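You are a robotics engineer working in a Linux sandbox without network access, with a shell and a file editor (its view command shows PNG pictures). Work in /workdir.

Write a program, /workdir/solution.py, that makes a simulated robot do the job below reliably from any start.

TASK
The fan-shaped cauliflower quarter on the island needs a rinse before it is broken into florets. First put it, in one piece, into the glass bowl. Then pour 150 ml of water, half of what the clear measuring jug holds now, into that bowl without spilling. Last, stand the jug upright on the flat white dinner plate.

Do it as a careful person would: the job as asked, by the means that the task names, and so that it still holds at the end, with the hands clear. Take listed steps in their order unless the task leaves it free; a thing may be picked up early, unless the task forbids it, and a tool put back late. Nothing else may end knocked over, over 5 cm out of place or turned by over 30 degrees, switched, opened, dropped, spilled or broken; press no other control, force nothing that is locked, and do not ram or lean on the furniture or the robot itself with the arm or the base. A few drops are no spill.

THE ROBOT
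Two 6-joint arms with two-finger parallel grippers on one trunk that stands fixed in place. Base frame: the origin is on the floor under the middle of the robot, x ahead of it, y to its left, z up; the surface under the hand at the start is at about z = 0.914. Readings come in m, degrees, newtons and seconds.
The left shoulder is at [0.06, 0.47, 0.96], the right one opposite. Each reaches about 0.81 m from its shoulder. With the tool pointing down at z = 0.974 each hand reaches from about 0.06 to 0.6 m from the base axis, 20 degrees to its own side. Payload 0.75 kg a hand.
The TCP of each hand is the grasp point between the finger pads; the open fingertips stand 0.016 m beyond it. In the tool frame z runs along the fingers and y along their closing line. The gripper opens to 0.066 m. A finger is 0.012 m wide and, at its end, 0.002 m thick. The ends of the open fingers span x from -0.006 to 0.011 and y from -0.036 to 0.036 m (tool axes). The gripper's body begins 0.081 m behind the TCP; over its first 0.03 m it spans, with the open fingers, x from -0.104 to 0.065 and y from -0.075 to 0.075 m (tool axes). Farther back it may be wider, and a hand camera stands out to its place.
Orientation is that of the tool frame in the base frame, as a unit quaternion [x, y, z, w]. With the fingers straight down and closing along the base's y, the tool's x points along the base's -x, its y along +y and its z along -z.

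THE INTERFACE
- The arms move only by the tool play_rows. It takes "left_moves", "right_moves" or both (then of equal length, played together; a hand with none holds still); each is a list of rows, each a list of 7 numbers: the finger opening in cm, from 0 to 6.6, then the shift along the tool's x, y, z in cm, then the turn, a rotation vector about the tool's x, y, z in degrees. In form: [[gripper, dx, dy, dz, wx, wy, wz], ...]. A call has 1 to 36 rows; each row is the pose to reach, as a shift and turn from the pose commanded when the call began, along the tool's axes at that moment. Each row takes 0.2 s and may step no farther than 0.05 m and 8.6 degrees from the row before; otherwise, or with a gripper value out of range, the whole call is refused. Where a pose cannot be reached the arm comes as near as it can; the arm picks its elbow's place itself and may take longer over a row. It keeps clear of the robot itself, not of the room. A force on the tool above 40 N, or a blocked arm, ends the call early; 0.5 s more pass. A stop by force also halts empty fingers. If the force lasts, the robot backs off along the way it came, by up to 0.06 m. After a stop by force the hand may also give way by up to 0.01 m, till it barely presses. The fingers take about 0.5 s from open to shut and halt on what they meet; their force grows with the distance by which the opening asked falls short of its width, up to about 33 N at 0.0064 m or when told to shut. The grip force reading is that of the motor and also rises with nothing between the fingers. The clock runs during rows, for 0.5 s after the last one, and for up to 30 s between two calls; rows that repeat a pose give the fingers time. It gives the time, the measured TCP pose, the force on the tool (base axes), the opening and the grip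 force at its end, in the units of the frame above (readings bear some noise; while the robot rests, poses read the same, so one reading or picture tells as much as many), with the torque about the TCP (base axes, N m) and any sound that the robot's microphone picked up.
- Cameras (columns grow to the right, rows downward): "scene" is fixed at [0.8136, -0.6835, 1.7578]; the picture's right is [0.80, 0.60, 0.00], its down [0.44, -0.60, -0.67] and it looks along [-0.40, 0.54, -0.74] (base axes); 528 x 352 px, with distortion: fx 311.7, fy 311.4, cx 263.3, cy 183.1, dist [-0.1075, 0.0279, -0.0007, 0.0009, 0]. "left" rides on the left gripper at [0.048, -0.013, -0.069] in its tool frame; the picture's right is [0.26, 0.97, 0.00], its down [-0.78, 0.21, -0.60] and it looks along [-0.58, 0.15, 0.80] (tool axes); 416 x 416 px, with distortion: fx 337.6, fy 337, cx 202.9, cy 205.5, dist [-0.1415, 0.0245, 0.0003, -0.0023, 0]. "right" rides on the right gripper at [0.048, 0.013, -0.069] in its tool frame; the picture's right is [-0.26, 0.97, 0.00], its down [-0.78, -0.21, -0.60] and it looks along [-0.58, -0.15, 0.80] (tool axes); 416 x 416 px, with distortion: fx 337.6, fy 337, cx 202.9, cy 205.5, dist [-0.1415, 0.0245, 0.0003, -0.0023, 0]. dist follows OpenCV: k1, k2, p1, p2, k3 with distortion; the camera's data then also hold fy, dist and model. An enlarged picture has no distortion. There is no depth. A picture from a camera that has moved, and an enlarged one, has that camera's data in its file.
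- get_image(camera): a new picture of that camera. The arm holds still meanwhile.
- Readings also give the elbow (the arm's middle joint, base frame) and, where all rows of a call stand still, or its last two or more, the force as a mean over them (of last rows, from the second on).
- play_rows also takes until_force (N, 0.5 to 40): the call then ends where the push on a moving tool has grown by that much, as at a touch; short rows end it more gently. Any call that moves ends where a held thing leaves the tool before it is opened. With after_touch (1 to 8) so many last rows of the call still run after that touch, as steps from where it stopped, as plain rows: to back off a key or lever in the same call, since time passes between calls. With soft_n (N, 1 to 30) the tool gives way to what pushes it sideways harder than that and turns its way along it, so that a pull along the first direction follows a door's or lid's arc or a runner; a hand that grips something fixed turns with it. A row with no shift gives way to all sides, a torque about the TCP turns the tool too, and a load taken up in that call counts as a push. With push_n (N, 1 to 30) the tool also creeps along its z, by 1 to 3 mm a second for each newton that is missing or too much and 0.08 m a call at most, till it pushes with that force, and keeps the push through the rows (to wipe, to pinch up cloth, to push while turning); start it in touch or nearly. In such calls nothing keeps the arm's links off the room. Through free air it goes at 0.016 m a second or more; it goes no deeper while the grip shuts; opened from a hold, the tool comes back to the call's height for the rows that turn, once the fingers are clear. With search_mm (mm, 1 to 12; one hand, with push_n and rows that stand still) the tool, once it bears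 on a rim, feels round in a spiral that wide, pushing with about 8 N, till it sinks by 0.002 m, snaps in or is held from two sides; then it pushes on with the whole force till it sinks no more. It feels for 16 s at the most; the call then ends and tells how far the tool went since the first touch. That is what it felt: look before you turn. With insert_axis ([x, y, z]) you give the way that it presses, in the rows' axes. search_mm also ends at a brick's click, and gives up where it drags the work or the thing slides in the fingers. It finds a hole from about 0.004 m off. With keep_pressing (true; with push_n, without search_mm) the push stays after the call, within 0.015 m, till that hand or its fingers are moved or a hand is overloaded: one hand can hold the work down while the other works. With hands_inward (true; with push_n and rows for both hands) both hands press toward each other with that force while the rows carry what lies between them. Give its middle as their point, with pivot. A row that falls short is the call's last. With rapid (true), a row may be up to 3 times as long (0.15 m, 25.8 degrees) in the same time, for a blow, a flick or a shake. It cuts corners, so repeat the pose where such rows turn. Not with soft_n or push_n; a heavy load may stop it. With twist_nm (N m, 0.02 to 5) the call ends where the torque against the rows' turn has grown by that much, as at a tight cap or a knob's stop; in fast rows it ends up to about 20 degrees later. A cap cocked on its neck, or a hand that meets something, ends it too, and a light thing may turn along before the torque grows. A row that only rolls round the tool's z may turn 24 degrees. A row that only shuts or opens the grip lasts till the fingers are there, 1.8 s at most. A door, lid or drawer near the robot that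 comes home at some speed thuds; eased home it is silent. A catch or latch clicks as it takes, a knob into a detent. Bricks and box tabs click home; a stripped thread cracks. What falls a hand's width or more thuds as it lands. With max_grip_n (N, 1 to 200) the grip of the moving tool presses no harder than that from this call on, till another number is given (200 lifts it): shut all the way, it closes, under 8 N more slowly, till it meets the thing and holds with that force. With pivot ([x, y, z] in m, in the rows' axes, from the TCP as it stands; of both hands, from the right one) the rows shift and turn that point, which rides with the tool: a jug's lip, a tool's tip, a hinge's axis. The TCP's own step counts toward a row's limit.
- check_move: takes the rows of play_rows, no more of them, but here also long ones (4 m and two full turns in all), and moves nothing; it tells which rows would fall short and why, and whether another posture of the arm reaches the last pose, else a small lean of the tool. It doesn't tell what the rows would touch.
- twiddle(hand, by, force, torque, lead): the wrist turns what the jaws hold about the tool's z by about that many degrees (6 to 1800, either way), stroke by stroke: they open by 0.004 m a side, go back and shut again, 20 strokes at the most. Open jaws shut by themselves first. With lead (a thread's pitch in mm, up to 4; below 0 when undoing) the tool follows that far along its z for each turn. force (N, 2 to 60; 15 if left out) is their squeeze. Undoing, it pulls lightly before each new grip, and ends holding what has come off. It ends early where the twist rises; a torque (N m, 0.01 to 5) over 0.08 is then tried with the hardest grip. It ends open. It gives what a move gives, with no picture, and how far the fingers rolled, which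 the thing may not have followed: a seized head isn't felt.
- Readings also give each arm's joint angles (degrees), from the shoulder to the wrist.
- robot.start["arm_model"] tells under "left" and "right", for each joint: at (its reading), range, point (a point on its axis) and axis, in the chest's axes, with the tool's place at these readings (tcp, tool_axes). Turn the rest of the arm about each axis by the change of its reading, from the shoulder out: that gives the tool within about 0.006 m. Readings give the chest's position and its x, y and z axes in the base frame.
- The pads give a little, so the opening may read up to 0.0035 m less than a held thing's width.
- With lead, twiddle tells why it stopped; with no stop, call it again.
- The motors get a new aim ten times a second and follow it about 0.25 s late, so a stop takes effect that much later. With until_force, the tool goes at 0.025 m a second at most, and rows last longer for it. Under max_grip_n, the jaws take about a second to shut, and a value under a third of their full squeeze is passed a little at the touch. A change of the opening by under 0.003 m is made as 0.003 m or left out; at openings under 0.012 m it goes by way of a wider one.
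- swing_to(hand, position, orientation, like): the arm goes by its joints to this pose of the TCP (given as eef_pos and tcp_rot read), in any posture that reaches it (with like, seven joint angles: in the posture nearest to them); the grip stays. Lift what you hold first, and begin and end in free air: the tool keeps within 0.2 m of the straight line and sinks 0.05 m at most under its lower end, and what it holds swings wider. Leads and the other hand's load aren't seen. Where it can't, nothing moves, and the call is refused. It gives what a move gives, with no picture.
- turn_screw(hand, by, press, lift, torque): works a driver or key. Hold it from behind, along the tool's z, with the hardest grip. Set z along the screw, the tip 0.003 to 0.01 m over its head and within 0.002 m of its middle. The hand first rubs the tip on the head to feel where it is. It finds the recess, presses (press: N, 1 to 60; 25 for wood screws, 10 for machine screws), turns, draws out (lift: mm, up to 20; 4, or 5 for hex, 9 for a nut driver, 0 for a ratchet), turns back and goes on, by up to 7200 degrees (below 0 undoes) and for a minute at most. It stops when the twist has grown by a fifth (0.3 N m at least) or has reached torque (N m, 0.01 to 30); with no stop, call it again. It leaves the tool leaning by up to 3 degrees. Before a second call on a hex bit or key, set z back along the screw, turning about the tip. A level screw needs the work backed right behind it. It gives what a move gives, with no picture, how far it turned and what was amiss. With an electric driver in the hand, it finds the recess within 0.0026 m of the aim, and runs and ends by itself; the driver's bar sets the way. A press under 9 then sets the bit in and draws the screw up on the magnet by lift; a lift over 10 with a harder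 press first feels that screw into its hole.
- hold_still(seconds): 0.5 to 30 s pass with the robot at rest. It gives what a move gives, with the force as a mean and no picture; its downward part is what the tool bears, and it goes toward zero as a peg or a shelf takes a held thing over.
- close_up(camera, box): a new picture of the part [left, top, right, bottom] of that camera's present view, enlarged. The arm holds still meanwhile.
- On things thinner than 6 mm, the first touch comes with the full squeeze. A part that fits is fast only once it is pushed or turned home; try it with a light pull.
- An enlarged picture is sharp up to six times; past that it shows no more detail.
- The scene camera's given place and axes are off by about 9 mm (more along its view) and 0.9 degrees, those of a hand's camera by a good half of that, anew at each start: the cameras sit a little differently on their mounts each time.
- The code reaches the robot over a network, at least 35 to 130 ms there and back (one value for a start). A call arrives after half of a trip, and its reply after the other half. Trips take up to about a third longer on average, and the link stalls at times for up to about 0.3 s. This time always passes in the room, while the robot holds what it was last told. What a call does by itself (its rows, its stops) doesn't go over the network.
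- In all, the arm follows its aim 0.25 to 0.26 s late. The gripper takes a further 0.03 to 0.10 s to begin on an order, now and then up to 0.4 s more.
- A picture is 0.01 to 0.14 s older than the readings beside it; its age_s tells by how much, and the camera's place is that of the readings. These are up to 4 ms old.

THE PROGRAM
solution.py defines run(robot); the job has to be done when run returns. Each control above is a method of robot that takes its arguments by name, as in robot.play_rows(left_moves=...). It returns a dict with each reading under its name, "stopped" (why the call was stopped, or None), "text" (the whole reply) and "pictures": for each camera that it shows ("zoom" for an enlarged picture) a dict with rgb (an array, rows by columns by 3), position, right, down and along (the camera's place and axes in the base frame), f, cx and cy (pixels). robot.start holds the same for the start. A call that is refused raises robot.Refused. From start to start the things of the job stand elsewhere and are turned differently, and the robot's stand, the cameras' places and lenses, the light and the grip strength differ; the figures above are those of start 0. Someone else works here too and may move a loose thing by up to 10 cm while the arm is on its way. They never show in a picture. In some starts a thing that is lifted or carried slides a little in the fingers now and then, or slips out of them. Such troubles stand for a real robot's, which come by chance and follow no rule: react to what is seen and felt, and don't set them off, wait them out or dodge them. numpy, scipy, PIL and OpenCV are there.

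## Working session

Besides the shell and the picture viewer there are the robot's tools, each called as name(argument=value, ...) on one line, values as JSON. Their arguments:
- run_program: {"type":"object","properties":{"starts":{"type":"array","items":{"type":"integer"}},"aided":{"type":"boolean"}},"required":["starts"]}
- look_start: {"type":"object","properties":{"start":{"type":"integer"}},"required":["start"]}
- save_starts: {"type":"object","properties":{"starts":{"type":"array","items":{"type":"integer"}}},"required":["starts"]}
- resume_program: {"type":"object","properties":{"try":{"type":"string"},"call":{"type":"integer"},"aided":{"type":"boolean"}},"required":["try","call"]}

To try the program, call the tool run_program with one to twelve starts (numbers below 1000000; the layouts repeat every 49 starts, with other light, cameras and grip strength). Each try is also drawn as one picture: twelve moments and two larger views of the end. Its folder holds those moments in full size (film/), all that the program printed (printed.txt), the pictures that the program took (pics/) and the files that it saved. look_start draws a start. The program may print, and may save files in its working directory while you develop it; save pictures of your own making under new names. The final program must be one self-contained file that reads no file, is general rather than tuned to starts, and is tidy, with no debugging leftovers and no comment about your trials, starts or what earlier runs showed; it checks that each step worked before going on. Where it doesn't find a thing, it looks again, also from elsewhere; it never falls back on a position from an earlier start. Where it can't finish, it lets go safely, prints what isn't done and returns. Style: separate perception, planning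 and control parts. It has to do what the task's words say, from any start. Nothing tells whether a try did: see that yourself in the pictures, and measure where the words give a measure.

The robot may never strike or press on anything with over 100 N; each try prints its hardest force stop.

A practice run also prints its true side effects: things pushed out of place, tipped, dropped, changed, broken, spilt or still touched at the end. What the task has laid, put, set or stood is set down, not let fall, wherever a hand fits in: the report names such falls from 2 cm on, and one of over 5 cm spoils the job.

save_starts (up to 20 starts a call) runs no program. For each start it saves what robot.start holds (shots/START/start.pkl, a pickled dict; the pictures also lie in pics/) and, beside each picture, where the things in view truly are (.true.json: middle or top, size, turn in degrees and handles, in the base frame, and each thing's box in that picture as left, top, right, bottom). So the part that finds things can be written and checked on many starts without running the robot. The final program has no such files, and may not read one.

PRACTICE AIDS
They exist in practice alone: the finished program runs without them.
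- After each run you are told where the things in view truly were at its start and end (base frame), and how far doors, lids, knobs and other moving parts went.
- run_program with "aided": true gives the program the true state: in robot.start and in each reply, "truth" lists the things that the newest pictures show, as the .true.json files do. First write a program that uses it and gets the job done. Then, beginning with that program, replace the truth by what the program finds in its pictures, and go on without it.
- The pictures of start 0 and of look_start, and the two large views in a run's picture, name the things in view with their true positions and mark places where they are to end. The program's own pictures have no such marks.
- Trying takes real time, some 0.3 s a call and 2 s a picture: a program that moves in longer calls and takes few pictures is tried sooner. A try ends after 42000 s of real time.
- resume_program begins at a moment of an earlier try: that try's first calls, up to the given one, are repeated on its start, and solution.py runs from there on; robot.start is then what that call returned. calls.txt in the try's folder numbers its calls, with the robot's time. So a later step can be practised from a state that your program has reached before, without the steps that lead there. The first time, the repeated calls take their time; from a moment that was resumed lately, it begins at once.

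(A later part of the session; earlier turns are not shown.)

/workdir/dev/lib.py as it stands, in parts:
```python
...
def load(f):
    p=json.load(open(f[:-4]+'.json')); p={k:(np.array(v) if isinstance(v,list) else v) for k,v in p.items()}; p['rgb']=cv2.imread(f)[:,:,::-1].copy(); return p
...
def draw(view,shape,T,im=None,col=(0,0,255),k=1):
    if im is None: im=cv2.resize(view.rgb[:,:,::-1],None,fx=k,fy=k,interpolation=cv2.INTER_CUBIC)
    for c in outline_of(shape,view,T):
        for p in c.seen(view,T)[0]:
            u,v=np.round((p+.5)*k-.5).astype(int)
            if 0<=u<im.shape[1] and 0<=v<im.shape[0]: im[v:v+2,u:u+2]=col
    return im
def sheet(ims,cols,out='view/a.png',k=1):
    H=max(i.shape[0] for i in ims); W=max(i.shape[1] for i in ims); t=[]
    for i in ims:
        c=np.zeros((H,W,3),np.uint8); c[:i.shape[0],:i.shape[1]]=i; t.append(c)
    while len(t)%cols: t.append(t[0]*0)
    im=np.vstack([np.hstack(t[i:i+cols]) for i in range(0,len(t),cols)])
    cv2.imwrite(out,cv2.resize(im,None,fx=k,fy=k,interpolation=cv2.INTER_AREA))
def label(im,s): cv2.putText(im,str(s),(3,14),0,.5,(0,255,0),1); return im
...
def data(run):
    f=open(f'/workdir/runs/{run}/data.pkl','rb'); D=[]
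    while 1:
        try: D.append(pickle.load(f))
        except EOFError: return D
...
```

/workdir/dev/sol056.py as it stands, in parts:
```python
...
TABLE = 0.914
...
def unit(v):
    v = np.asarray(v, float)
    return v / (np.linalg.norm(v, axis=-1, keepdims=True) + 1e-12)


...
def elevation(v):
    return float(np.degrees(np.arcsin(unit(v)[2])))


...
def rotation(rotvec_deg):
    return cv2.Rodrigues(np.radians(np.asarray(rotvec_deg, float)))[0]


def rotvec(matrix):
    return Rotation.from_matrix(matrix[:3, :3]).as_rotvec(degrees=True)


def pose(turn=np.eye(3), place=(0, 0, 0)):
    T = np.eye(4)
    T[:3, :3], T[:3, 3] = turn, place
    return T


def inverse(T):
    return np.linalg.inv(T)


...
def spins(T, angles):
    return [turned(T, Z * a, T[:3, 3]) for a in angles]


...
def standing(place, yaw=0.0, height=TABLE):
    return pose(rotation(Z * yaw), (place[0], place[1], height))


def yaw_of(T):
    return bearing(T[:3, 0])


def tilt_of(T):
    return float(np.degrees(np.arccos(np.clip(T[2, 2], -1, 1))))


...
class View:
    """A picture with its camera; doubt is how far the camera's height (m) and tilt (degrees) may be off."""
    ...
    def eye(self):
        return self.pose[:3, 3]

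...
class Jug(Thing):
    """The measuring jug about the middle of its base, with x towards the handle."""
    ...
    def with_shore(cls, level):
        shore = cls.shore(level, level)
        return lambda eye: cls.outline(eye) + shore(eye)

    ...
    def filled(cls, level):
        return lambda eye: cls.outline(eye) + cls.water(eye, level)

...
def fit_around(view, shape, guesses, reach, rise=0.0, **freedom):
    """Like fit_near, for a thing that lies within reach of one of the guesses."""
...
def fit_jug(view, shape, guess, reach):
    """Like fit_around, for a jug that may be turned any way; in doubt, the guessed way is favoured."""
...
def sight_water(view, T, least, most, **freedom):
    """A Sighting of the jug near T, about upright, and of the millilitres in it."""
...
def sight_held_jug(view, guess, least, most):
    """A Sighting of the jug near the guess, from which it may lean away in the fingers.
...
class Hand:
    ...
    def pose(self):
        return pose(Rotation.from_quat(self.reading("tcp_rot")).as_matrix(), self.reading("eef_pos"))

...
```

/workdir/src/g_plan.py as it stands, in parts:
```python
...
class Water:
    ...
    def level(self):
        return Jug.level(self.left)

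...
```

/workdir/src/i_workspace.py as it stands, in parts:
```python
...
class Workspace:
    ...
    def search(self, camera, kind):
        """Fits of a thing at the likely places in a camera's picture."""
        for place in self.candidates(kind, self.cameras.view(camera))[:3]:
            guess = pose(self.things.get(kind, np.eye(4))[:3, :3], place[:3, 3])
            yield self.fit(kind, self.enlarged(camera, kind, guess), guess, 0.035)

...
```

```bash
cd /workdir; sed -n '135,215p' runs/056_start107/calls.txt | awk '{printf "%s:%s:%s  ", $1,$2,substr($4,1,5)}'; echo; echo;  sed -n '125,190p' runs/056_start109/calls.txt | awk '{printf "%s:%s:%s  ", $1,$2,substr($4,1,5)}'; echo; ls runs/056_start107/pics/*.png | tail -42 | xargs -n1 basename | tr '\n' ' '; echo; ls runs/056_start109/pics/*.png | tail -30 | xargs -n1 basename | tr '\n' ' '; sed -n '/^class Cameras/,$p' src/ee_cameras.py
```

```text
135:212.4:play_  136:213.5:play_  137:216.0:play_  138:218.3:play_  139:219.6:play_  140:220.7:play_  141:221.7:play_  142:224.2:play_  143:227.1:play_  144:228.2:play_  145:229.2:play_  146:230.3:play_  147:230.4:close  148:232.3:play_  149:235.6:play_  150:236.6:play_  151:237.7:play_  152:238.7:play_  153:240.4:hold_  154:240.5:close  155:240.9:close  156:241.3:close  157:244.0:hold_  158:244.2:close  159:244.6:close  160:244.9:close  161:247.1:play_  162:250.6:play_  163:251.7:play_  164:252.9:play_  165:253.9:play_  166:257.4:play_  167:262.1:hold_  168:267.0:play_  169:268.0:play_  170:269.7:hold_  171:269.8:close  172:270.3:close  173:270.7:close  174:275.1:hold_  175:275.2:close  176:275.7:close  177:276.2:close  178:280.8:hold_  179:281.0:close  180:281.5:close  181:281.9:close  182:285.8:play_  183:289.1:play_  184:290.2:play_  185:291.3:play_  186:294.8:play_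  187:299.6:hold_  188:304.7:play_  189:305.7:play_  190:307.4:hold_  191:307.6:close  192:307.9:close  193:308.4:close  194:312.4:hold_  195:312.6:close  196:313.0:close  197:313.4:close  198:316.1:close  199:318.0:play_  200:321.1:play_  201:322.2:play_  202:323.2:play_  203:324.3:play_  204:325.6:play_  205:326.6:play_  206:329.5:play_  207:331.8:play_  208:334.5:play_  209:336.9:play_  210:339.0:play_  211:340.9:play_  212:343.5:swing  213:343.7:close  214:344.5:close  215:344.9:close  

125:202.6:get_i  126:204.7:play_  127:205.9:play_  128:207.8:play_  129:210.2:play_  130:211.6:play_  131:212.6:play_  132:214.9:play_  133:217.7:play_  134:218.7:play_  135:218.8:close  136:220.8:play_  137:228.4:play_  138:229.4:play_  139:230.4:play_  140:231.4:play_  141:233.0:hold_  142:233.1:close  143:233.4:close  144:233.7:close  145:236.3:hold_  146:236.4:close  147:236.7:close  148:237.0:close  149:239.3:play_  150:244.7:play_  151:245.7:play_  152:251.1:play_  153:255.9:hold_  154:263.8:play_  155:265.2:play_  156:266.2:play_  157:267.8:hold_  158:267.9:close  159:268.2:close  160:268.5:close  161:272.3:hold_  162:272.4:close  163:272.7:close  164:273.0:close  165:275.4:close  166:277.6:play_  167:285.6:play_  168:287.4:play_  169:288.4:play_  170:289.4:play_  171:290.4:play_  172:291.4:play_  173:292.4:play_  174:293.4:play_  175:294.4:play_  176:294.6:close  177:294.9:close  178:295.2:close  179:297.8:play_  180:298.8:play_  181:301.6:play_  182:303.8:play_  183:305.6:play_  184:308.0:play_  185:309.2:play_  186:310.6:play_  187:312.7:swing  188:313.7:play_  189:313.8:close  190:314.6:close  
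142_zoom.png 143_zoom.png 146_left.png 147_zoom.png 151_left.png 173_zoom.png 181_zoom.png 182_zoom.png 183_zoom.png 185_zoom.png 186_zoom.png 188_zoom.png 200_zoom.png 201_zoom.png 202_zoom.png 204_zoom.png 205_zoom.png 206_zoom.png 209_zoom.png 210_zoom.png 211_zoom.png 223_zoom.png 224_zoom.png 225_zoom.png 227_zoom.png 228_zoom.png 229_zoom.png 230_zoom.png 247_zoom.png 248_zoom.png 249_zoom.png 250_zoom.png 251_zoom.png 254_right.png 255_zoom.png 259_right.png 274_zoom.png 280_zoom.png 281_zoom.png 282_zoom.png 293_zoom.png 294_zoom.png 
096_zoom.png 100_right.png 119_zoom.png 137_zoom.png 138_zoom.png 139_zoom.png 140_zoom.png 141_zoom.png 144_right.png 145_zoom.png 150_right.png 161_zoom.png 169_zoom.png 170_zoom.png 171_zoom.png 173_zoom.png 174_zoom.png 175_zoom.png 187_zoom.png 188_zoom.png 189_zoom.png 191_zoom.png 192_zoom.png 193_zoom.png 194_zoom.png 206_zoom.png 207_zoom.png 208_zoom.png 220_zoom.png 221_zoom.png class Cameras:
    """Takes pictures and gives them as Views in the frame in which the hands move."""

    def __init__(self, link, hands):
        self.link, self.hands = link, hands
        self.scene_shift = np.zeros(3)
        self.wide = {name: View(picture) for name, picture in link.readings["pictures"].items()}
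        self.scene = self.wide["scene"].pose
        self.mount_error = {side: camera_mount_error(self.wide[side], hand.pose) for side, hand in hands.items()}
        self.on_tool = {side: self.mount_error[side] @ inverse(hand.pose) @ self.wide[side].pose
                        for side, hand in hands.items()}

    def present(self, camera):
        """A View that has the camera's present pose."""
        self.wide[camera].pose = (shifted(self.scene, self.scene_shift) if camera == "scene"
                                  else self.hands[camera].pose @ self.on_tool[camera])
        return self.wide[camera]

    def faces(self, camera, point):
        wide = self.present(camera)
        return wide.frames(wide.project(point), 15)

    def box(self, camera, point, radius):
        """The part of the camera's picture that shows a ball around the point."""
        wide = self.present(camera)
        half = wide.size / wide.size[1] * np.clip(radius * wide.scale(point), wide.size[1] / 12, wide.size[1] / 2)
        middle = np.clip(wide.project(point), half, wide.size - half)
        return np.concatenate([middle - half, middle + half]).astype(int).tolist()

    def view(self, camera, point=None, radius=None):
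        """A new picture, enlarged around the point if one is given."""
        if point is None:
            picture = self.link.call("get_image", camera=camera)["pictures"][camera]
        else:
            picture = self.link.call("close_up", camera=camera, box=self.box(camera, point, radius))["pictures"]["zoom"]
        if camera == "scene":
            view = View(picture)
            view.pose = shifted(view.pose, self.scene_shift)
        else:
            view, tool = View(picture, (0.005, 3.0)), self.hands[camera].pose
            view.pose = tool @ self.mount_error[camera] @ inverse(tool) @ view.pose
            for corners in finger_solids(self.hands[camera].width):
                view.hide_solid(apply(tool, corners))
        for hand in self.hands.values():
            if hand.side != camera:
                view.hide_arm(hand.balls())
        return view
```

```bash
cd /workdir; cat > dev/t_re.py <<'E'
exec(open('dev/lib.py').read())
import os
from multiprocessing import Pool
def ray_point(v,z):
    H,W=v.rgb.shape[:2]; d=v.pose[:3,:3]@np.array([(W/2-v.centre[0])/v.focal[0],(H/2-v.centre[1])/v.focal[1],1]); return v.eye+d*(z-v.eye[2])/d[2]
def work(a):
    f,z0,held=a
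    v=View(load(f)); p=ray_point(v,z0+0.072); g=standing(p,0,z0)
    best=None
    for vol in ((300,200,140) if held else (150,)):
        r=fit_jug(v,Jug.filled(Jug.level(vol)),g,0.04) if not held else fit_around(v,Jug.with_shore(Jug.level(vol)),spins(g,range(0,360,20)),0.045,rise=.025,lean=6.,spin=6.)
        if best is None or r[0]>best[0]: best=r
    s=sight_held_jug(v,standing(best[1][:3,3],yaw_of(best[1]),best[1][2,3]),70,360) if held else sight_water(v,best[1],70,360)
    im=draw(v,Jug.with_shore(Jug.level(s.volume)),s.pose)
    return f,s,im
if __name__=='__main__':
    jobs=[]
    for a in sys.argv[1:]:
        r,*ns=a.split(':')
        for n in ns:
            h=not n.endswith('p'); jobs.append((f'runs/{r}/pics/{int(n.rstrip("p")):03d}_zoom.png',TABLE+(.052 if h else .007),h))
    with Pool(2) as p: R=p.map(work,jobs)
    ims=[]
    for f,s,im in R:
        print(f,f'{s.score:.2f} {s.water_score:.2f} {s.volume:.0f} ml z {s.pose[2,3]-TABLE:.3f} tilt {tilt_of(s.pose):.1f} y {rotvec(inverse(standing(np.zeros(3),yaw_of(s.pose)))@s.pose).round(1)} yaw {yaw_of(s.pose):.0f} el {elevation(s.eye-s.pose[:3,3]):.0f}')
        ims.append(label(cv2.imread(f),f'{f[-24:-9]} {s.volume:.0f}'))
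    sheet(ims,3)
E
python dev/t_re.py 056_start107:183:188:202:206:211:225:230:294p 056_start109:171:175:189:193:221p
```

```text
runs/056_start107/pics/183_zoom.png 0.76 0.82 302 ml z 0.063 tilt 2.9 y [ 0.9 -2.8  0. ] yaw 177 el 43
runs/056_start107/pics/188_zoom.png 0.84 0.81 304 ml z 0.064 tilt 2.7 y [-1.5 -2.3 -0. ] yaw -132 el 43
runs/056_start107/pics/202_zoom.png 0.73 0.83 231 ml z 0.061 tilt 2.1 y [ 1.9 -0.8  0. ] yaw 53 el 43
runs/056_start107/pics/206_zoom.png 0.73 0.83 231 ml z 0.063 tilt 1.9 y [ 1.9 -0.5  0. ] yaw 53 el 43
runs/056_start107/pics/211_zoom.png 0.73 0.83 231 ml z 0.065 tilt 1.8 y [ 1.8 -0.3  0. ] yaw 53 el 43
runs/056_start107/pics/225_zoom.png 0.84 0.81 121 ml z 0.077 tilt 2.2 y [-2.1  0.8  0. ] yaw -131 el 43
runs/056_start107/pics/230_zoom.png 0.39 0.19 114 ml z 0.111 tilt 6.8 y [ 1.1 -6.7  0.1] yaw 129 el 44
runs/056_start107/pics/294_zoom.png 0.73 0.87 111 ml z 0.013 tilt 0.4 y [ 0.1 -0.3  0. ] yaw -172 el 42
runs/056_start109/pics/171_zoom.png 0.78 0.77 285 ml z 0.017 tilt 11.3 y [-6.5 -9.3 -0.5] yaw -55 el 50
runs/056_start109/pics/175_zoom.png 0.77 0.77 286 ml z 0.017 tilt 11.3 y [-6.4 -9.3 -0.5] yaw -55 el 50
runs/056_start109/pics/189_zoom.png 0.73 0.78 126 ml z 0.027 tilt 7.8 y [-7.1 -3.3 -0.2] yaw -56 el 50
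runs/056_start109/pics/193_zoom.png 0.73 0.77 124 ml z 0.026 tilt 8.0 y [-7.3 -3.3 -0.2] yaw -56 el 50
runs/056_start109/pics/221_zoom.png 0.73 0.82 124 ml z -0.017 tilt 1.3 y [ 1.2  0.6 -0. ] yaw -50 el 46
```

View /workdir/view/a.png

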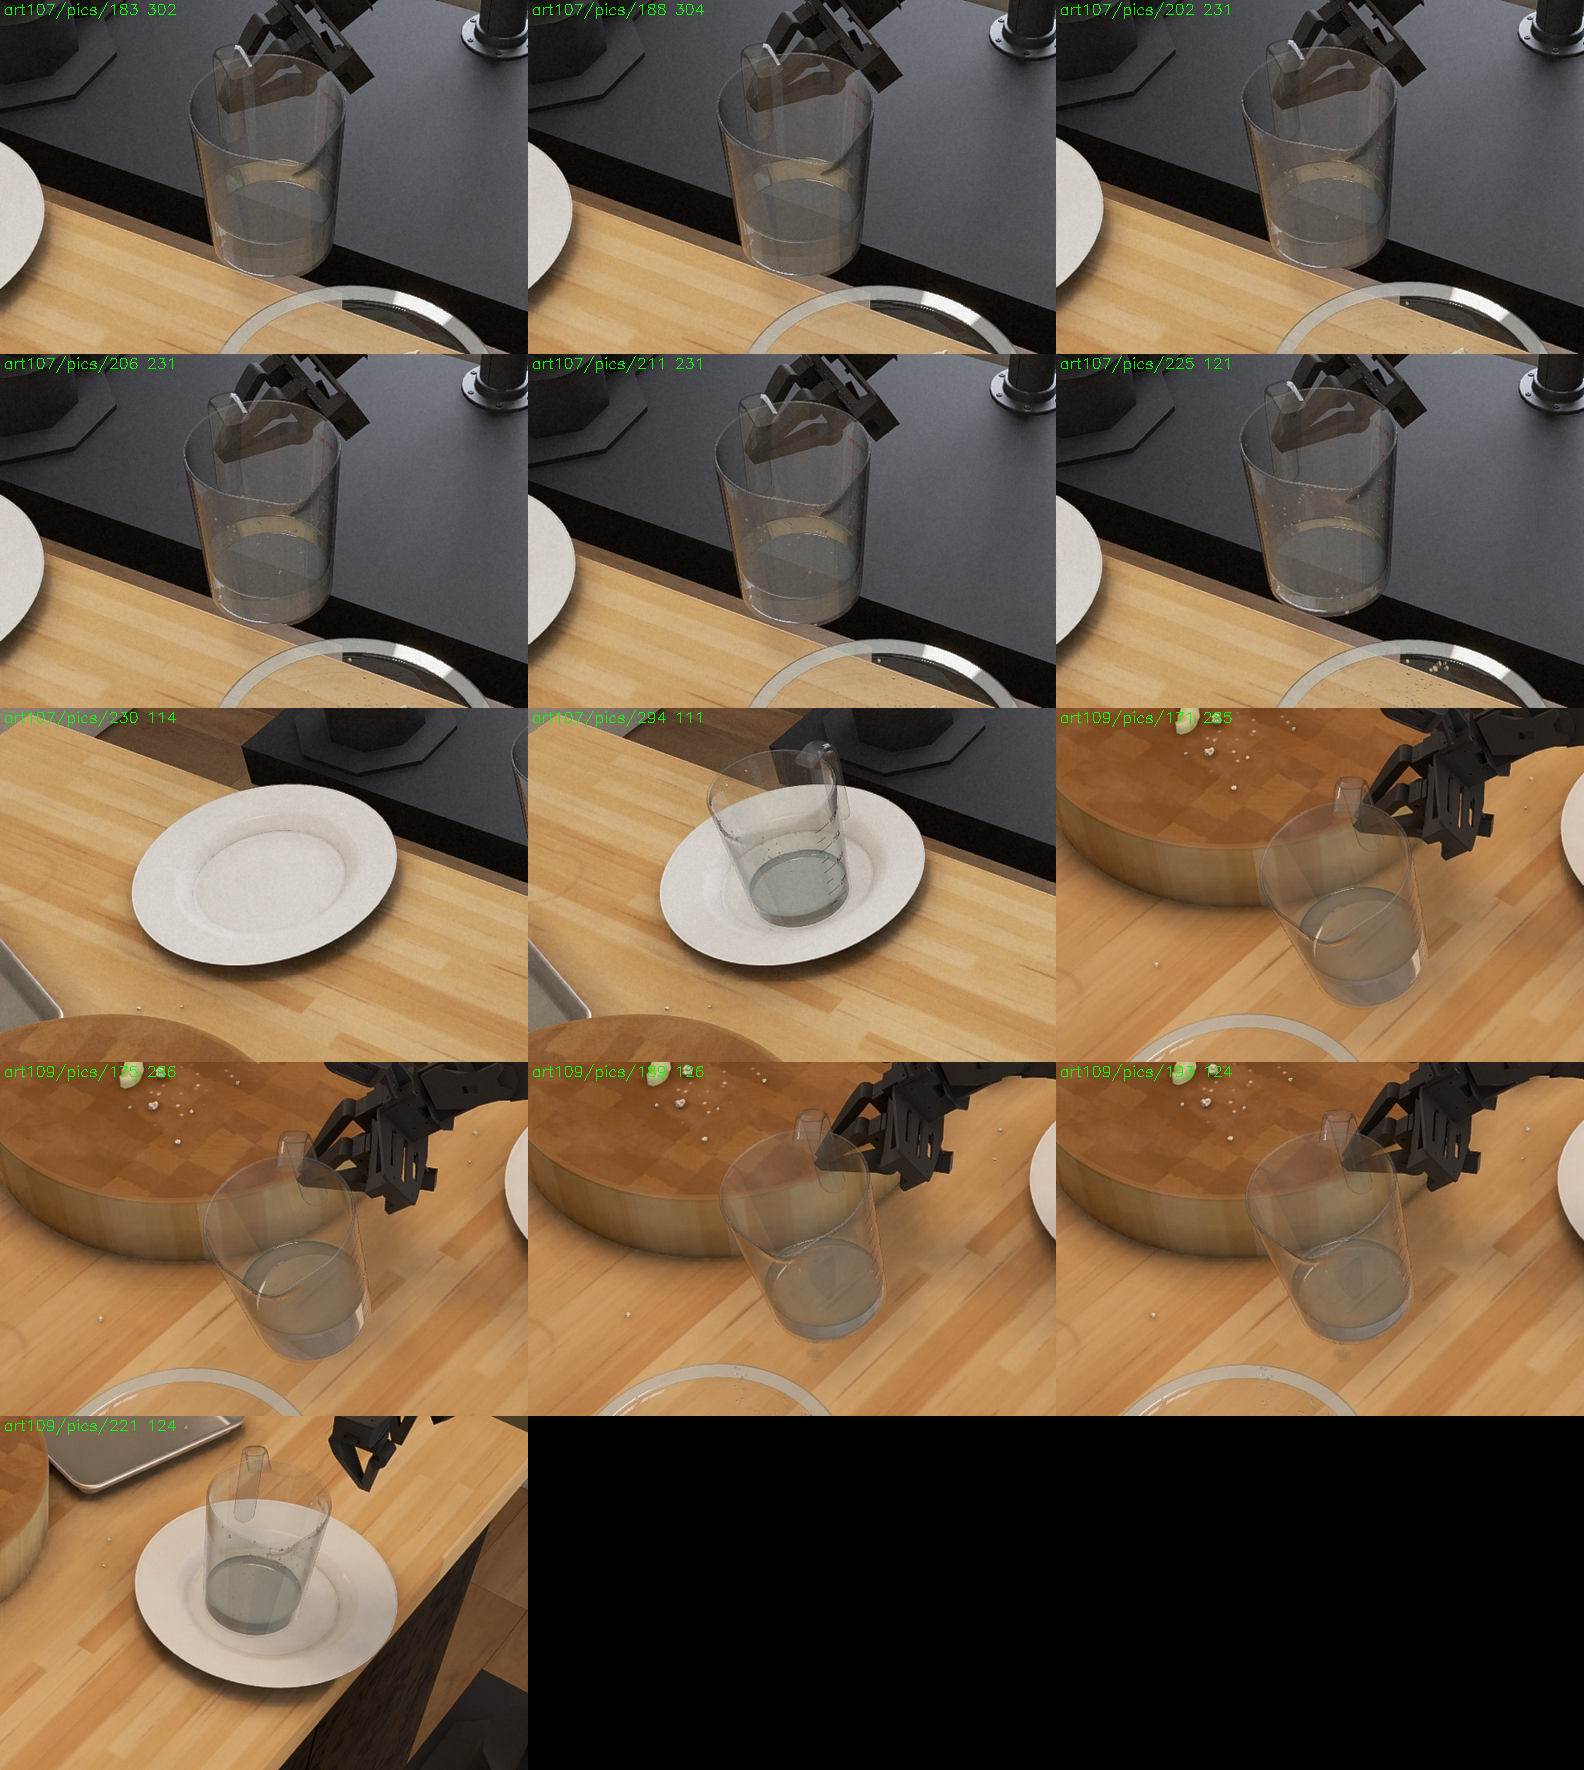

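```bash
cd /workdir; sed -n '/^class Hand/,$p' src/h_control.py; cat > dev/t_dose2.py <<'E'
exec(open('dev/lib.py').read())
import re
rows=[]
for r in sorted(sum([glob.glob(f'runs/{p}_*') for p in sys.argv[1:]],[])):
    log=open(r+'/log.txt').read().split('\n'); D={d['n']:d for d in data(r[5:])}
    o=[]; nxt=None
    for l in log:
        if m:=re.match(r'\[\d+\]\s+water (\d+)',l):
            if nxt: o.append(m[1]); nxt=None
        elif m:=re.search(r'next (\d+\.\d)',l): nxt=float(m[1])
        elif m:=re.match(r'\[(\d+)\]\s+still',l):
            n=int(m[1]); d=D[n-1]; d0=D[n-2]
            ax=unit(rotvec(d['goal']@inverse(d0['goal'])))
            e=rotvec(d['pose']@inverse(d['goal']))@ax; e0=rotvec(d0['pose']@inverse(d0['goal']))@ax; a=rotvec(d['aim']@inverse(d['goal']))@ax
            o.append(f'/{nxt} e{e:+.1f} ({e0:+.1f} a{a:+.1f}) q5 {d["q"][4]:.0f}/')
    print(r[5:],*o)
E
python dev/t_dose2.py 051 049 048
```

```text
class Hand:
    """One arm. Its joints are soft and stick, so each is aimed past its goal by as much as it was seen to trail."""

    WIDE = 0.066
    # Degrees by which each joint trails as its angle falls and as it rises, with the wrist half a metre out.
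    TRAIL = np.array([(-0.2, -2.2, -0.85, -0.4, -0.35, -0.3), (0.2, 0.0, 0.05, 0.3, 0.15, 0.3)])
    LIFTING = np.array([False, True, True, False, False, False])
    JUG_TRAIL = np.array([(0, -2.0, -0.5, 0, 0, 0), (0, -1.0, -0.35, 0, 0, 0)])

    def __init__(self, link, side):
        self.link, self.side, self.arm = link, side, Arm(side, link.readings)
        self.opening = self.WIDE
        self.home, self.home_posture = self.pose, self.joints
        self.goal = self.aim = self.pose
        self.trail, self.rising = self.TRAIL, np.zeros(6, bool)
        self.track, self.unloaded = [], None

    def reading(self, name):
        return self.link.readings[f"{self.side}_{name}"]

    @property
    def pose(self):
        return pose(Rotation.from_quat(self.reading("tcp_rot")).as_matrix(), self.reading("eef_pos"))

    @property
    def joints(self):
        return np.delete(self.reading("joint angles"), 2)

    @property
    def width(self):
        return self.reading("gripper_width")

    @property
    def loaded(self):
        return self.unloaded is not None

    @property
    def parked(self):
        return gap(self.goal, self.home)[0] < 0.02

    def balls(self):
        return self.arm.balls([self.pose])[0]

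    def check(self, reply):
        if reply["stopped"]:
            self.goal = self.aim = self.pose
            stretched = self.arm.solve([self.pose])[2][0] < Arm.EASY_SPARE
            raise (Stall if stretched and "force" in reply["stopped"] else Halt)(reply["stopped"])

    def play(self, aims, **options):
        for first in range(0, len(aims), 36):
            batch = aims[first:first + 36]
            steps = [inverse(self.aim) @ T for T in batch]
            rows = [[100 * self.opening, *(100 * T[:3, 3]).tolist(), *rotvec(T).tolist()] for T in steps]
            reply = self.link.call("play_rows", **{f"{self.side}_moves": rows}, **options)
            self.aim = batch[-1]
            self.check(reply)
            if short := re.search(r"out of reach.*?row (\d+).*", reply["text"]):
                self.goal, self.aim = self.pose, batch[int(short[1]) - 1]
                raise Stall(f"the {self.side} hand is {short[0]}")

    def leverage(self, T):
        """How much more each joint trails at this pose: the shoulder's share grows with the reach."""
        wrist = backed(T, Arm.HAND)[:3, 3]
        return np.array([1, max(level_distance(wrist, self.arm.shoulder), 0.2) / 0.5, 1, 1, 1, 1])

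    def aims(self, path, careful, turn):
        """What to command so that the tool passes through the path, with no joint turning more than this in a row.

        When a stretched arm lifts one of shoulder and elbow and lowers the other, their friction reads
        as a great force on the tool. There they move in turn.
        """
        passed, *way = self.arm.way([self.pose] + path, self.joints)
        last, aims = passed, []
        for T, joints, spare in zip(path, way, self.arm.solve(path)[2]):
            moves, lifted = np.abs(joints - passed) > 0.06, np.minimum(joints, passed)
            self.rising, passed = np.where(moves, joints > passed, self.rising), np.where(moves, joints, passed)
            stages = [(joints, self.rising)]
            if self.rising[1] != self.rising[2] and spare < 0.5 * careful:
                stages = [(np.where(self.LIFTING, stage, joints), np.where(self.LIFTING, lowering, self.rising))
                          for stage, lowering in ((lifted, False), (lifted, False), (joints, True), (joints, True))]
            for stage, self.rising in stages:
                rows = np.linspace(last, stage, 2 + int(np.abs(stage - last).max() / turn))[1:]
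                aims.extend(rows + np.choose(self.rising, self.trail) * self.leverage(T))
                last = stage
        return through([self.aim] + self.arm.tool_poses(aims), 0.048, 8.4)[1:]

    def paced(self, path, careful):
        """The path in shorter steps where the arm is stretched."""
        steps = np.interp(self.arm.solve(path)[2] / careful, (0.55, 0.8, 1), (0.003, 0.007, 0.03))
        return [T for A, B, step in zip([self.goal] + path, path, steps) for T in between(A, B, step, 8.0)]

    def follow(self, poses, step=0.03, turn=6.0, rest=1):
        """Move through the poses, by step metres and turn degrees a row, and stay for rest rows.

        Where the arm stalls, it goes on with more care.
        """
        path = through([self.goal] + poses, step, turn)[1:]
        if self.loaded and self.arm.play(self.arm.way([self.pose] + path, self.joints)[1:]) < 0:
            raise Setback(f"the {self.side} wrist cannot turn that far")
        for stalls in range(4):
            careful = Arm.EASY_SPARE * (2.0 if stalls else 1.0 if self.loaded else 0.5)
            path = self.paced(path, careful)
            aims, self.goal = self.aims(path, careful, 4.0 if stalls else 9.0), poses[-1]
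            try:
                self.play(aims + aims[-1:] * rest)
                return self.track.extend(path)
            except Halt as halt:
                passed = int(np.argmin([np.dot(gap(T, self.pose), (1, 0.002)) for T in path]))
                self.track.extend(path[:passed])
                path = path[passed:]
                if stalls == 3 or not isinstance(halt, Stall):
                    raise

    def load(self, trail):
        """Begin to carry something under which the joints trail by this much more."""
        self.track, self.unloaded, self.trail = [self.goal], self.trail, self.trail + trail

    def unload(self):
        if self.loaded:
            self.trail, self.unloaded = self.unloaded, None

    def learn(self):
        """Note how far the joints stayed behind in the last move, which has to have ended in free air."""
        reached, wanted = self.arm.way([self.pose, self.goal], self.joints)
        behind = wanted - reached
        behind[[3, 5]] -= (behind[[3, 5]] - behind[[3, 5]].mean()) * max(0, 1 - abs(wanted[4]) / 20)
        seen = np.clip(np.choose(self.rising, self.trail) + behind / self.leverage(self.goal), -7, 7)
        self.trail = np.array([np.where(self.rising, np.minimum(self.trail[0], seen), seen),
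                               np.where(self.rising, seen, np.maximum(self.trail[1], seen))])

    def trim(self, rounds=3, tolerance=0.0015):
        """After a move in free air, correct the aim until the tool is at its goal."""
        for _ in range(rounds):
            distance, angle = gap(self.pose, self.goal)
            if distance > 0.05 or angle > 12:
                raise Setback(f"the {self.side} hand did not get to its goal")
            self.learn()
            if distance < tolerance and angle < 600 * tolerance:
                return
            self.follow([self.goal])

    def reach(self, T, step=0.015, tolerance=0.0015):
        self.follow([T], step, 5)
        self.trim(tolerance=tolerance)

    def swing(self, T, posture):
        reply = self.link.call("swing_to", hand=self.side, position=T[:3, 3].tolist(),
                               orientation=Rotation.from_matrix(T[:3, :3]).as_quat().tolist(),
                               like=np.insert(posture, 2, 0).tolist())
        self.goal = self.aim = T
        self.check(reply)

    def fingers(self, opening, rows=4, **options):
        self.opening = opening
        self.play([self.aim] * rows, **options)

    def shut(self, force, rows=8):
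        self.fingers(0.0, rows, max_grip_n=force)


048_start61 /65.3 e+0.0 (+0.0 a+0.0) q5 44/ 204 /67.8 e+0.0 (+0.0 a-0.0) q5 44/ 176 /69.2 e-0.0 (-0.0 a-0.0) q5 44/ 158 /69.9 e+0.0 (-0.0 a-0.0) q5 44/ 146
048_start62 /64.6 e-0.6 (-0.6 a-0.8) q5 43/ 252 /68.5 e-0.6 (-0.3 a-0.5) q5 49/ 179 /69.6 e-0.4 (-0.8 a-0.3) q5 47/ 157
048_start64 /64.5 e+0.0 (-0.6 a-1.2) q5 102/ 224 /67.3 e-0.4 (+0.3 a-1.6) q5 104/ 181 /68.3 e-0.5 (+0.2 a-1.4) q5 104/ 171 /69.1 e-0.0 (+0.1 a-1.2) q5 106/ 168
048_start65 /65.1 e-1.0 (+0.1 a-1.1) q5 39/ 220 /68.0 e-0.7 (-0.1 a-0.5) q5 43/ 183 /69.4 e+0.1 (+0.0 a+0.7) q5 43/ 153
048_start66 /65.6 e+0.2 (-0.4 a-1.5) q5 108/ 203 /68.2 e-0.1 (+0.2 a-1.4) q5 109/ 168 /69.4 e-0.3 (-0.1 a-1.3) q5 109/ 152 /70.0 e+0.0 (-0.2 a-1.1) q5 109/ 144
048_start67 /65.1 e+0.3 (-0.6 a-0.1) q5 40/ 231 /68.4 e-0.3 (+0.2 a-0.4) q5 42/ 176 /69.7 e-0.7 (-0.4 a-0.4) q5 42/ 160 /70.3 e-0.0 (-0.2 a+0.2) q5 43/ 142
048_start68 /64.8 e+0.2 (+0.1 a-1.2) q5 103/ 257 /69.0 e-0.5 (-0.2 a-1.7) q5 105/ 211 /71.4 e-0.2 (+0.0 a-1.2) q5 106/ 179 /72.6 e-0.3 (+0.2 a-1.3) q5 107/ 151
048_start70 /65.3 e+0.1 (+0.1 a-1.2) q5 98/ 262 /70.0 e-0.1 (+0.2 a-1.2) q5 100/ 193 /72.1 e-0.4 (+0.0 a-1.2) q5 99/ 166 /73.0 e-0.8 (+0.2 a-1.4) q5 100/ 154 /73.6 e-0.4 (-0.0 a-1.2) q5 100/ 140
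048_start71 /64.9 e-0.6 (+0.0 a-0.9) q5 37/ 253 /68.9 e+0.5 (+1.2 a+0.9) q5 40/ 173 /69.9 e-0.8 (-0.2 a-0.7) q5 40/ 166 /70.6 e+0.6 (+0.9 a+0.6) q5 41/ 142
048_start75 /64.9 e-0.1 (+0.1 a-1.3) q5 99/ 223 /67.8 e-0.5 (+0.0 a-1.3) q5 101/ 176 /68.9 e-0.4 (-0.0 a-1.2) q5 101/ 153
048_start76 /64.7 e-1.2 (-0.4 a-0.9) q5 34/ 191 /66.3 e-1.1 (-0.1 a-1.1) q5 35/ 173 /67.2 e-0.8 (+0.3 a-0.5) q5 36/ 159
048_start77 /64.3 e+0.0 (-0.0 a-0.0) q5 52/ 297 /69.8 e+0.0 (+0.0 a+0.0) q5 49/ 194 /71.2 e+0.0 (+0.0 a-0.0) q5 48/ 166
049_start78
049_start79 /64.7 e-0.5 (-0.2 a-0.3) q5 34/ 285 /70.3 e-0.9 (-0.4 a-0.8) q5 36/ 203 /72.4 e-0.9 (+0.1 a-0.5) q5 38/ 171 /73.1 e-1.3 (+0.1 a-0.9) q5 40/ 154
049_start80 /64.8 e-0.7 (-0.3 a-0.8) q5 43/ 235 /68.4 e-1.1 (+0.7 a-0.9) q5 46/ 178 /69.4 e-0.9 (-0.5 a-0.5) q5 48/ 159
049_start82 /65.7 e-0.8 (+0.1 a-0.4) q5 29/ 282 /71.9 e-0.5 (+0.2 a-0.3) q5 31/ 169
049_start83 /64.8 e-0.6 (-0.0 a-0.7) q5 31/ 214 /67.4 e-0.6 (-0.3 a-0.6) q5 34/ 160
049_start84 /65.3 e-0.8 (-0.0 a-0.6) q5 23/ 227 /68.9 e-1.7 (-1.0 a-1.2) q5 25/ 169 /69.9 e-0.7 (-0.3 a-0.1) q5 28/ 141
049_start85 /65.0 e-0.9 (-0.1 a-0.2) q5 24/ 207 /67.4 e-0.9 (+0.1 a-0.2) q5 23/ 180 /68.7 e-1.5 (+0.2 a-0.5) q5 24/ 166 /69.3 e-1.2 (-0.6 a-0.3) q5 24/ 155
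049_start86 /65.1 e-1.1 (-0.3 a-1.1) q5 37/ 302 /71.7 e-1.0 (+0.1 a-1.1) q5 40/ 234 /75.4 e-0.9 (-0.3 a-1.1) q5 43/ 172 /76.4 e-1.3 (-0.4 a-1.0) q5 44/ 173 /77.4 e-0.9 (+0.2 a-0.6) q5 45/ 180 /78.7 e-1.1 (-0.1 a-0.9) q5 45/ 127
049_start87 /65.3 e-0.5 (-1.6 a-0.8) q5 31/ 249 /69.9 e-1.1 (-0.6 a-1.1) q5 34/ 180 /71.4 e-0.8 (-0.5 a-0.6) q5 35/ 152
049_start88 /64.7 e-1.4 (+0.2 a-1.3) q5 28/ 235 /68.2 e-0.9 (+0.2 a-0.8) q5 31/ 174 /69.0 e-1.0 (-0.2 a-0.7) q5 31/ 156
049_start89 /65.0 e-0.4 (+0.1 a-0.5) q5 41/ 246 /69.2 e-0.8 (-0.2 a-0.8) q5 41/ 182 /70.6 e-0.5 (-0.1 a-0.4) q5 42/ 156
049_start91 /65.0 e-0.5 (+0.3 a+0.1) q5 19/ 236 /68.7 e-0.7 (-0.3 a-0.1) q5 19/ 180 /69.9 e-0.8 (+0.4 a-0.2) q5 19/ 154
051_start100 /65.8 e-1.5 (-0.6 a-0.7) q5 27/ 201 /67.9 e-0.4 (+0.3 a+0.1) q5 27/ 166
051_start101 /66.2 e+0.0 (+0.0 a+0.0) q5 46/ 177 /67.5 e-0.0 (-0.0 a-0.0) q5 46/ 157
051_start102 /65.9 e-0.6 (-0.2 a-0.8) q5 67/ 196 /67.9 e-0.8 (+0.5 a-0.6) q5 62/ 162
051_start103 /65.9 e-0.0 (-0.0 a-0.0) q5 53/ 212 /68.8 e-0.0 (-0.0 a+0.0) q5 54/ 170 /69.6 e-0.0 (+0.0 a-0.0) q5 48/ 162
051_start104 /65.6 e-0.4 (-0.3 a-0.4) q5 30/ 204 /67.8 e-0.5 (+0.0 a-0.4) q5 31/ 169 /68.3 e-0.6 (-0.7 a-0.5) q5 30/ 157
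051_start92 /66.1 e-1.1 (-0.8 a-0.6) q5 31/ 199 /68.3 e-1.0 (-0.4 a-0.6) q5 31/ 160
051_start93 /66.3 e-1.2 (-0.2 a-1.3) q5 30/ 209 /69.4 e-1.1 (+0.3 a-1.0) q5 32/ 156
051_start94 /66.2 e-0.7 (-0.1 a-0.8) q5 36/ 184 /68.0 e-0.6 (-0.3 a-0.4) q5 37/ 163 /68.6 e-1.0 (-0.0 a-0.4) q5 38/ 157
051_start95 /66.2 e-1.2 (-0.2 a-0.8) q5 29/ 239 /70.7 e-0.9 (-1.1 a-0.5) q5 31/ 169 /71.6 e-0.7 (+0.0 a-0.1) q5 31/ 143
051_start97 /66.0 e-0.5 (-0.4 a-0.6) q5 38/ 215 /69.0 e-1.7 (+0.6 a-1.2) q5 42/ 186 /70.6 e-0.7 (+0.2 a-0.2) q5 45/ 150
051_start98 /65.9 e-0.4 (-0.2 a-0.5) q5 50/ 185
051_start99 /66.0 e-0.7 (+0.1 a-0.8) q5 64/ 225 /69.6 e-0.6 (+0.3 a-0.9) q5 70/ 166 /70.3 e-0.8 (-0.0 a-1.0) q5 68/ 150
```

```bash
cd /workdir; cat > dev/t_re2.py <<'E'
exec(open('dev/t_re.py').read().split("def work")[0])
def work(a):
    f,yaw,seed=a; rng=np.random.default_rng(seed)
    v=View(load(f)); v.doubt=(0.,.3); z=TABLE+.052+rng.normal()*.008; p=ray_point(v,z+.072)+rng.normal(size=3)*.004
    g=standing(p,yaw+rng.normal()*2,z)@pose(rotation(rng.normal(size=3)*1.5))
    s=sight_held_jug(v,g,70,362); return f,s
if __name__=='__main__':
    jobs=[(f'runs/056_start107/pics/{n}_zoom.png',-132,k) for n in (202,206,211,225,229) for k in range(6)]
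    with Pool(2) as p: R=p.map(work,jobs)
    for f,s in R: print(f[-12:],f'{s.score:.2f} {s.water_score:.2f} {s.volume:.0f} ml z {s.pose[2,3]-TABLE:.3f} y {rotvec(inverse(standing(np.zeros(3),yaw_of(s.pose)))@s.pose).round(1)} yaw {yaw_of(s.pose):.0f}')
E
python dev/t_re2.py
```

```text
202_zoom.png 0.84 0.83 228 ml z 0.064 y [-2.   0.5  0. ] yaw -132
202_zoom.png 0.84 0.83 228 ml z 0.064 y [-2.   0.4  0. ] yaw -132
202_zoom.png 0.84 0.83 228 ml z 0.064 y [-2.   0.4  0. ] yaw -132
202_zoom.png 0.84 0.83 228 ml z 0.064 y [-2.   0.5  0. ] yaw -132
202_zoom.png 0.84 0.83 228 ml z 0.064 y [-2.   0.5  0. ] yaw -132
202_zoom.png 0.84 0.83 228 ml z 0.064 y [-2.   0.5  0. ] yaw -132
206_zoom.png 0.83 0.82 229 ml z 0.066 y [-1.9  0.3  0. ] yaw -132
206_zoom.png 0.83 0.82 229 ml z 0.066 y [-1.9  0.3  0. ] yaw -132
206_zoom.png 0.83 0.82 229 ml z 0.066 y [-1.9  0.3  0. ] yaw -132
206_zoom.png 0.83 0.82 229 ml z 0.066 y [-1.9  0.3  0. ] yaw -132
206_zoom.png 0.83 0.82 229 ml z 0.066 y [-1.9  0.3  0. ] yaw -132
206_zoom.png 0.83 0.82 229 ml z 0.066 y [-1.9  0.3  0. ] yaw -132
211_zoom.png 0.84 0.82 228 ml z 0.067 y [-1.8  0.2  0. ] yaw -131
211_zoom.png 0.84 0.83 228 ml z 0.067 y [-1.8  0.1  0. ] yaw -131
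211_zoom.png 0.84 0.82 228 ml z 0.067 y [-1.8  0.2  0. ] yaw -131
211_zoom.png 0.84 0.82 228 ml z 0.067 y [-1.8  0.2  0. ] yaw -131
211_zoom.png 0.84 0.82 228 ml z 0.067 y [-1.8  0.2  0. ] yaw -131
211_zoom.png 0.84 0.82 228 ml z 0.067 y [-1.8  0.2  0. ] yaw -131
225_zoom.png 0.84 0.82 122 ml z 0.077 y [-2.1  0.8  0. ] yaw -131
225_zoom.png 0.84 0.81 121 ml z 0.077 y [-2.1  0.8  0. ] yaw -131
225_zoom.png 0.84 0.81 121 ml z 0.077 y [-2.1  0.8  0. ] yaw -131
225_zoom.png 0.84 0.81 121 ml z 0.077 y [-2.1  0.8  0. ] yaw -131
225_zoom.png 0.84 0.81 121 ml z 0.077 y [-2.1  0.8  0. ] yaw -131
225_zoom.png 0.84 0.81 120 ml z 0.077 y [-2.1  0.8  0. ] yaw -131
229_zoom.png 0.84 0.82 120 ml z 0.077 y [-2.1  0.7  0. ] yaw -131
229_zoom.png 0.84 0.82 120 ml z 0.077 y [-2.1  0.7  0. ] yaw -131
229_zoom.png 0.84 0.82 120 ml z 0.077 y [-2.1  0.7  0. ] yaw -131
229_zoom.png 0.84 0.82 120 ml z 0.077 y [-2.1  0.7  0. ] yaw -131
229_zoom.png 0.84 0.82 120 ml z 0.077 y [-2.1  0.7  0. ] yaw -131
229_zoom.png 0.84 0.83 119 ml z 0.077 y [-2.2  0.7  0. ] yaw -131
```

```bash
cd /workdir; sed -n '/def hide_arm/,/^    def [a-z_]*(self.*:$/p' src/c_edges.py; sed -n '/^class Arm/,/^def /p' src/f_arm.py | head -120; sed -n '/^def latitude/,/^def fit_around/p' src/c_edges.py src/e_find.py
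```

```text
    def hide_arm(self, balls):
        """Disregard what is dark in and around the balls that cover an arm."""
        discs = np.zeros(self.hidden.shape, np.uint8)
        for ball in balls[apply(inverse(self.pose), balls[:, :3])[:, 2] > 0.05]:
            u, v = np.clip(self.project(ball[:3]), -5000, 5000).astype(int).tolist()
            cv2.circle(discs, (u, v), int(self.scale(ball[:3]) * (ball[3] + 0.02)), 1, -1)
        dark = ndimage.binary_opening((discs > 0) & (self.log.max(axis=2) < np.log(110)), iterations=2)
        self.hidden |= ndimage.binary_dilation(dark, iterations=4)

    def hide_solid(self, corners):
class Arm:
    """Closed-form kinematics of one arm, and the room that it takes up."""

    UPPER, FOREARM, HAND = np.hypot(0.3, 0.06), 0.3, 0.2
    CRANK = np.arctan2(0.06, 0.3)
    # With less reach to spare than this, a loaded arm may read its own friction as a great force.
    EASY_SPARE = 0.12
    # Balls (x, y, z, radius) that cover the gripper, in the tool frame.
    BALLS = np.array([(0, 0.025, 0, 0.012), (0, -0.025, 0, 0.012), (0, 0.032, -0.035, 0.018),
                      (0, -0.032, -0.035, 0.018), (0, 0.042, -0.07, 0.025), (0, -0.042, -0.07, 0.025),
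                      (0, 0.045, -0.098, 0.032), (0, -0.045, -0.098, 0.032), (0.043, 0, -0.085, 0.022),
                      (-0.075, 0, -0.1, 0.032), (0, 0, -0.115, 0.042), (0, 0, -0.16, 0.04),
                      (0, 0, -0.2, 0.04)])

    def __init__(self, side, start):
        model = start["arm_model"][side]
        self.side = side
        self.shoulder = np.add(start["chest position"], model["point"][1])
        self.signs = np.array([-1, 1, 1, -1, 1, -1] if side == "left" else [1] * 6)
        self.low, self.high = np.delete(np.array(model["range"], float), 2, axis=0).T

    def solve(self, poses):
        """For each pose: the joint angles (wrist bent forward), the elbow and the reach to spare."""
        poses = np.asarray(poses)
        wrist = poses[:, :3, 3] - self.HAND * poses[:, :3, 2] - self.shoulder
        span = np.linalg.norm(wrist, axis=1)
        spare = self.UPPER + self.FOREARM - span
        span = np.clip(span, 0.05, self.UPPER + self.FOREARM - 1e-5)
        swivel = np.arctan2(wrist[:, 1], wrist[:, 0])
        lean = (np.arctan2(np.hypot(wrist[:, 0], wrist[:, 1]), wrist[:, 2])
                - np.arccos((self.UPPER ** 2 + span ** 2 - self.FOREARM ** 2) / (2 * self.UPPER * span)))
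        bend = np.arccos((span ** 2 - self.UPPER ** 2 - self.FOREARM ** 2) / (2 * self.UPPER * self.FOREARM))
        forearm = Rotation.from_euler("ZY", np.column_stack([swivel, lean + bend])).as_matrix()
        M = forearm.transpose(0, 2, 1) @ poses[:, :3, :3]
        joints = np.column_stack([swivel, lean - self.CRANK, bend + self.CRANK,
                                  np.arctan2(M[:, 1, 2], M[:, 0, 2]), np.arccos(np.clip(M[:, 2, 2], -1, 1)),
                                  np.arctan2(M[:, 2, 1], -M[:, 2, 0])])
        elbow = self.shoulder + self.UPPER * (np.sin(lean)[:, None] * heading(np.degrees(swivel))
                                              + np.cos(lean)[:, None] * Z)
        return np.degrees(joints) * self.signs, elbow, spare

    def tool_poses(self, joints):
        swivel, lean, bend, *wrist = np.radians(np.asarray(joints) * self.signs).T
        upper, forearm = (Rotation.from_euler("ZY", np.column_stack([swivel, a]))
                          for a in (lean + self.CRANK, lean + bend))
        turns = (forearm * Rotation.from_euler("ZYZ", np.column_stack(wrist))).as_matrix()
        places = (self.shoulder + upper.apply(Z * self.UPPER) + forearm.apply(Z * self.FOREARM)
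                  + turns[:, :, 2] * self.HAND)
        return [pose(R, p) for R, p in zip(turns, places)]

    def postures(self, poses):
        """The two ways in which the wrist can follow the poses, as joint angles."""
        joints = self.solve(poses)[0]
        for way in (joints, joints * (1, 1, 1, 1, -1, 1) + (0, 0, 0, 180, 0, 180)):
            way = way.copy()
            way[0] = wrap(way[0])
            yield np.unwrap(way, period=360, axis=0)

    def way(self, poses, now):
        """The joint angles along the poses for an arm that begins near the angles now."""
        return min(self.postures(poses), key=lambda way: np.abs(way[0] - now).sum())

    def play(self, way):
        """The degrees by which the joints stay clear of their stops."""
        return np.minimum(way - self.low, self.high - way).min()

    def strain(self, poses, now=None, loaded=False):
        """How awkward a path is (inf if it cannot be followed), and the posture to begin it in."""
        spare = self.solve(poses)[2].min()
        cost = penalty(spare, 0.008, 0.06)
        if loaded:
            cost = 3 * penalty(spare, 0.012, self.EASY_SPARE) + 12 * penalty(spare, 0.012, 0.07)
        ways = list(self.postures(poses)) if now is None else [self.way(poses, now)]
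        costs = [penalty(self.play(way), 5, 30) + 0.3 * penalty(np.abs(way[:, 4]).min(), 5 if loaded else -1, 15)
                 + 0.1 * np.abs(way[:, 3]).max() / 180 for way in ways]
        return cost + min(costs), ways[int(np.argmin(costs))][0]

    def balls(self, poses):
        """Balls that cover the gripper and the forearm at each pose."""
        poses = np.asarray(poses)
        hand = placed_balls(poses, self.BALLS)
        wrist, elbow = hand[:, -1:], np.insert(self.solve(poses)[1], 3, 0.04, axis=1)[:, None]
        return np.concatenate([hand, wrist + (elbow - wrist) * np.linspace(0.2, 1, 5)[:, None]], axis=1)


def penalty(room, least, ample):
def latitude(view, T, shift=0.02, rise=0.0, spin=15.0, lean=0.0):
    """The poses, as a function of eight unknowns, and their spread, of a thing near T that a camera sees askew."""
    def placed(x):
        near = turned(shifted(T, x[:3]), x[3:6], T[:3, 3] + x[:3])
        skewed = turned(near, (x[6], x[7], 0), view.eye)
        return shifted(skewed, (near - skewed)[:3, 3] * (1, 1, 0))

    height, tilt = view.doubt
    return placed, [shift, shift, np.hypot(height, rise), lean, lean, spin, tilt, tilt]


def fit_near(view, shape, T, width=8, **freedom):
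    """The agreement and pose of a thing near T."""
    fitted = align(view, shape, *latitude(view, T, **freedom), width)
    return agreement(view, shape, fitted), fitted


def fit_around(view, shape, guesses, reach, rise=0.0, **freedom):
```

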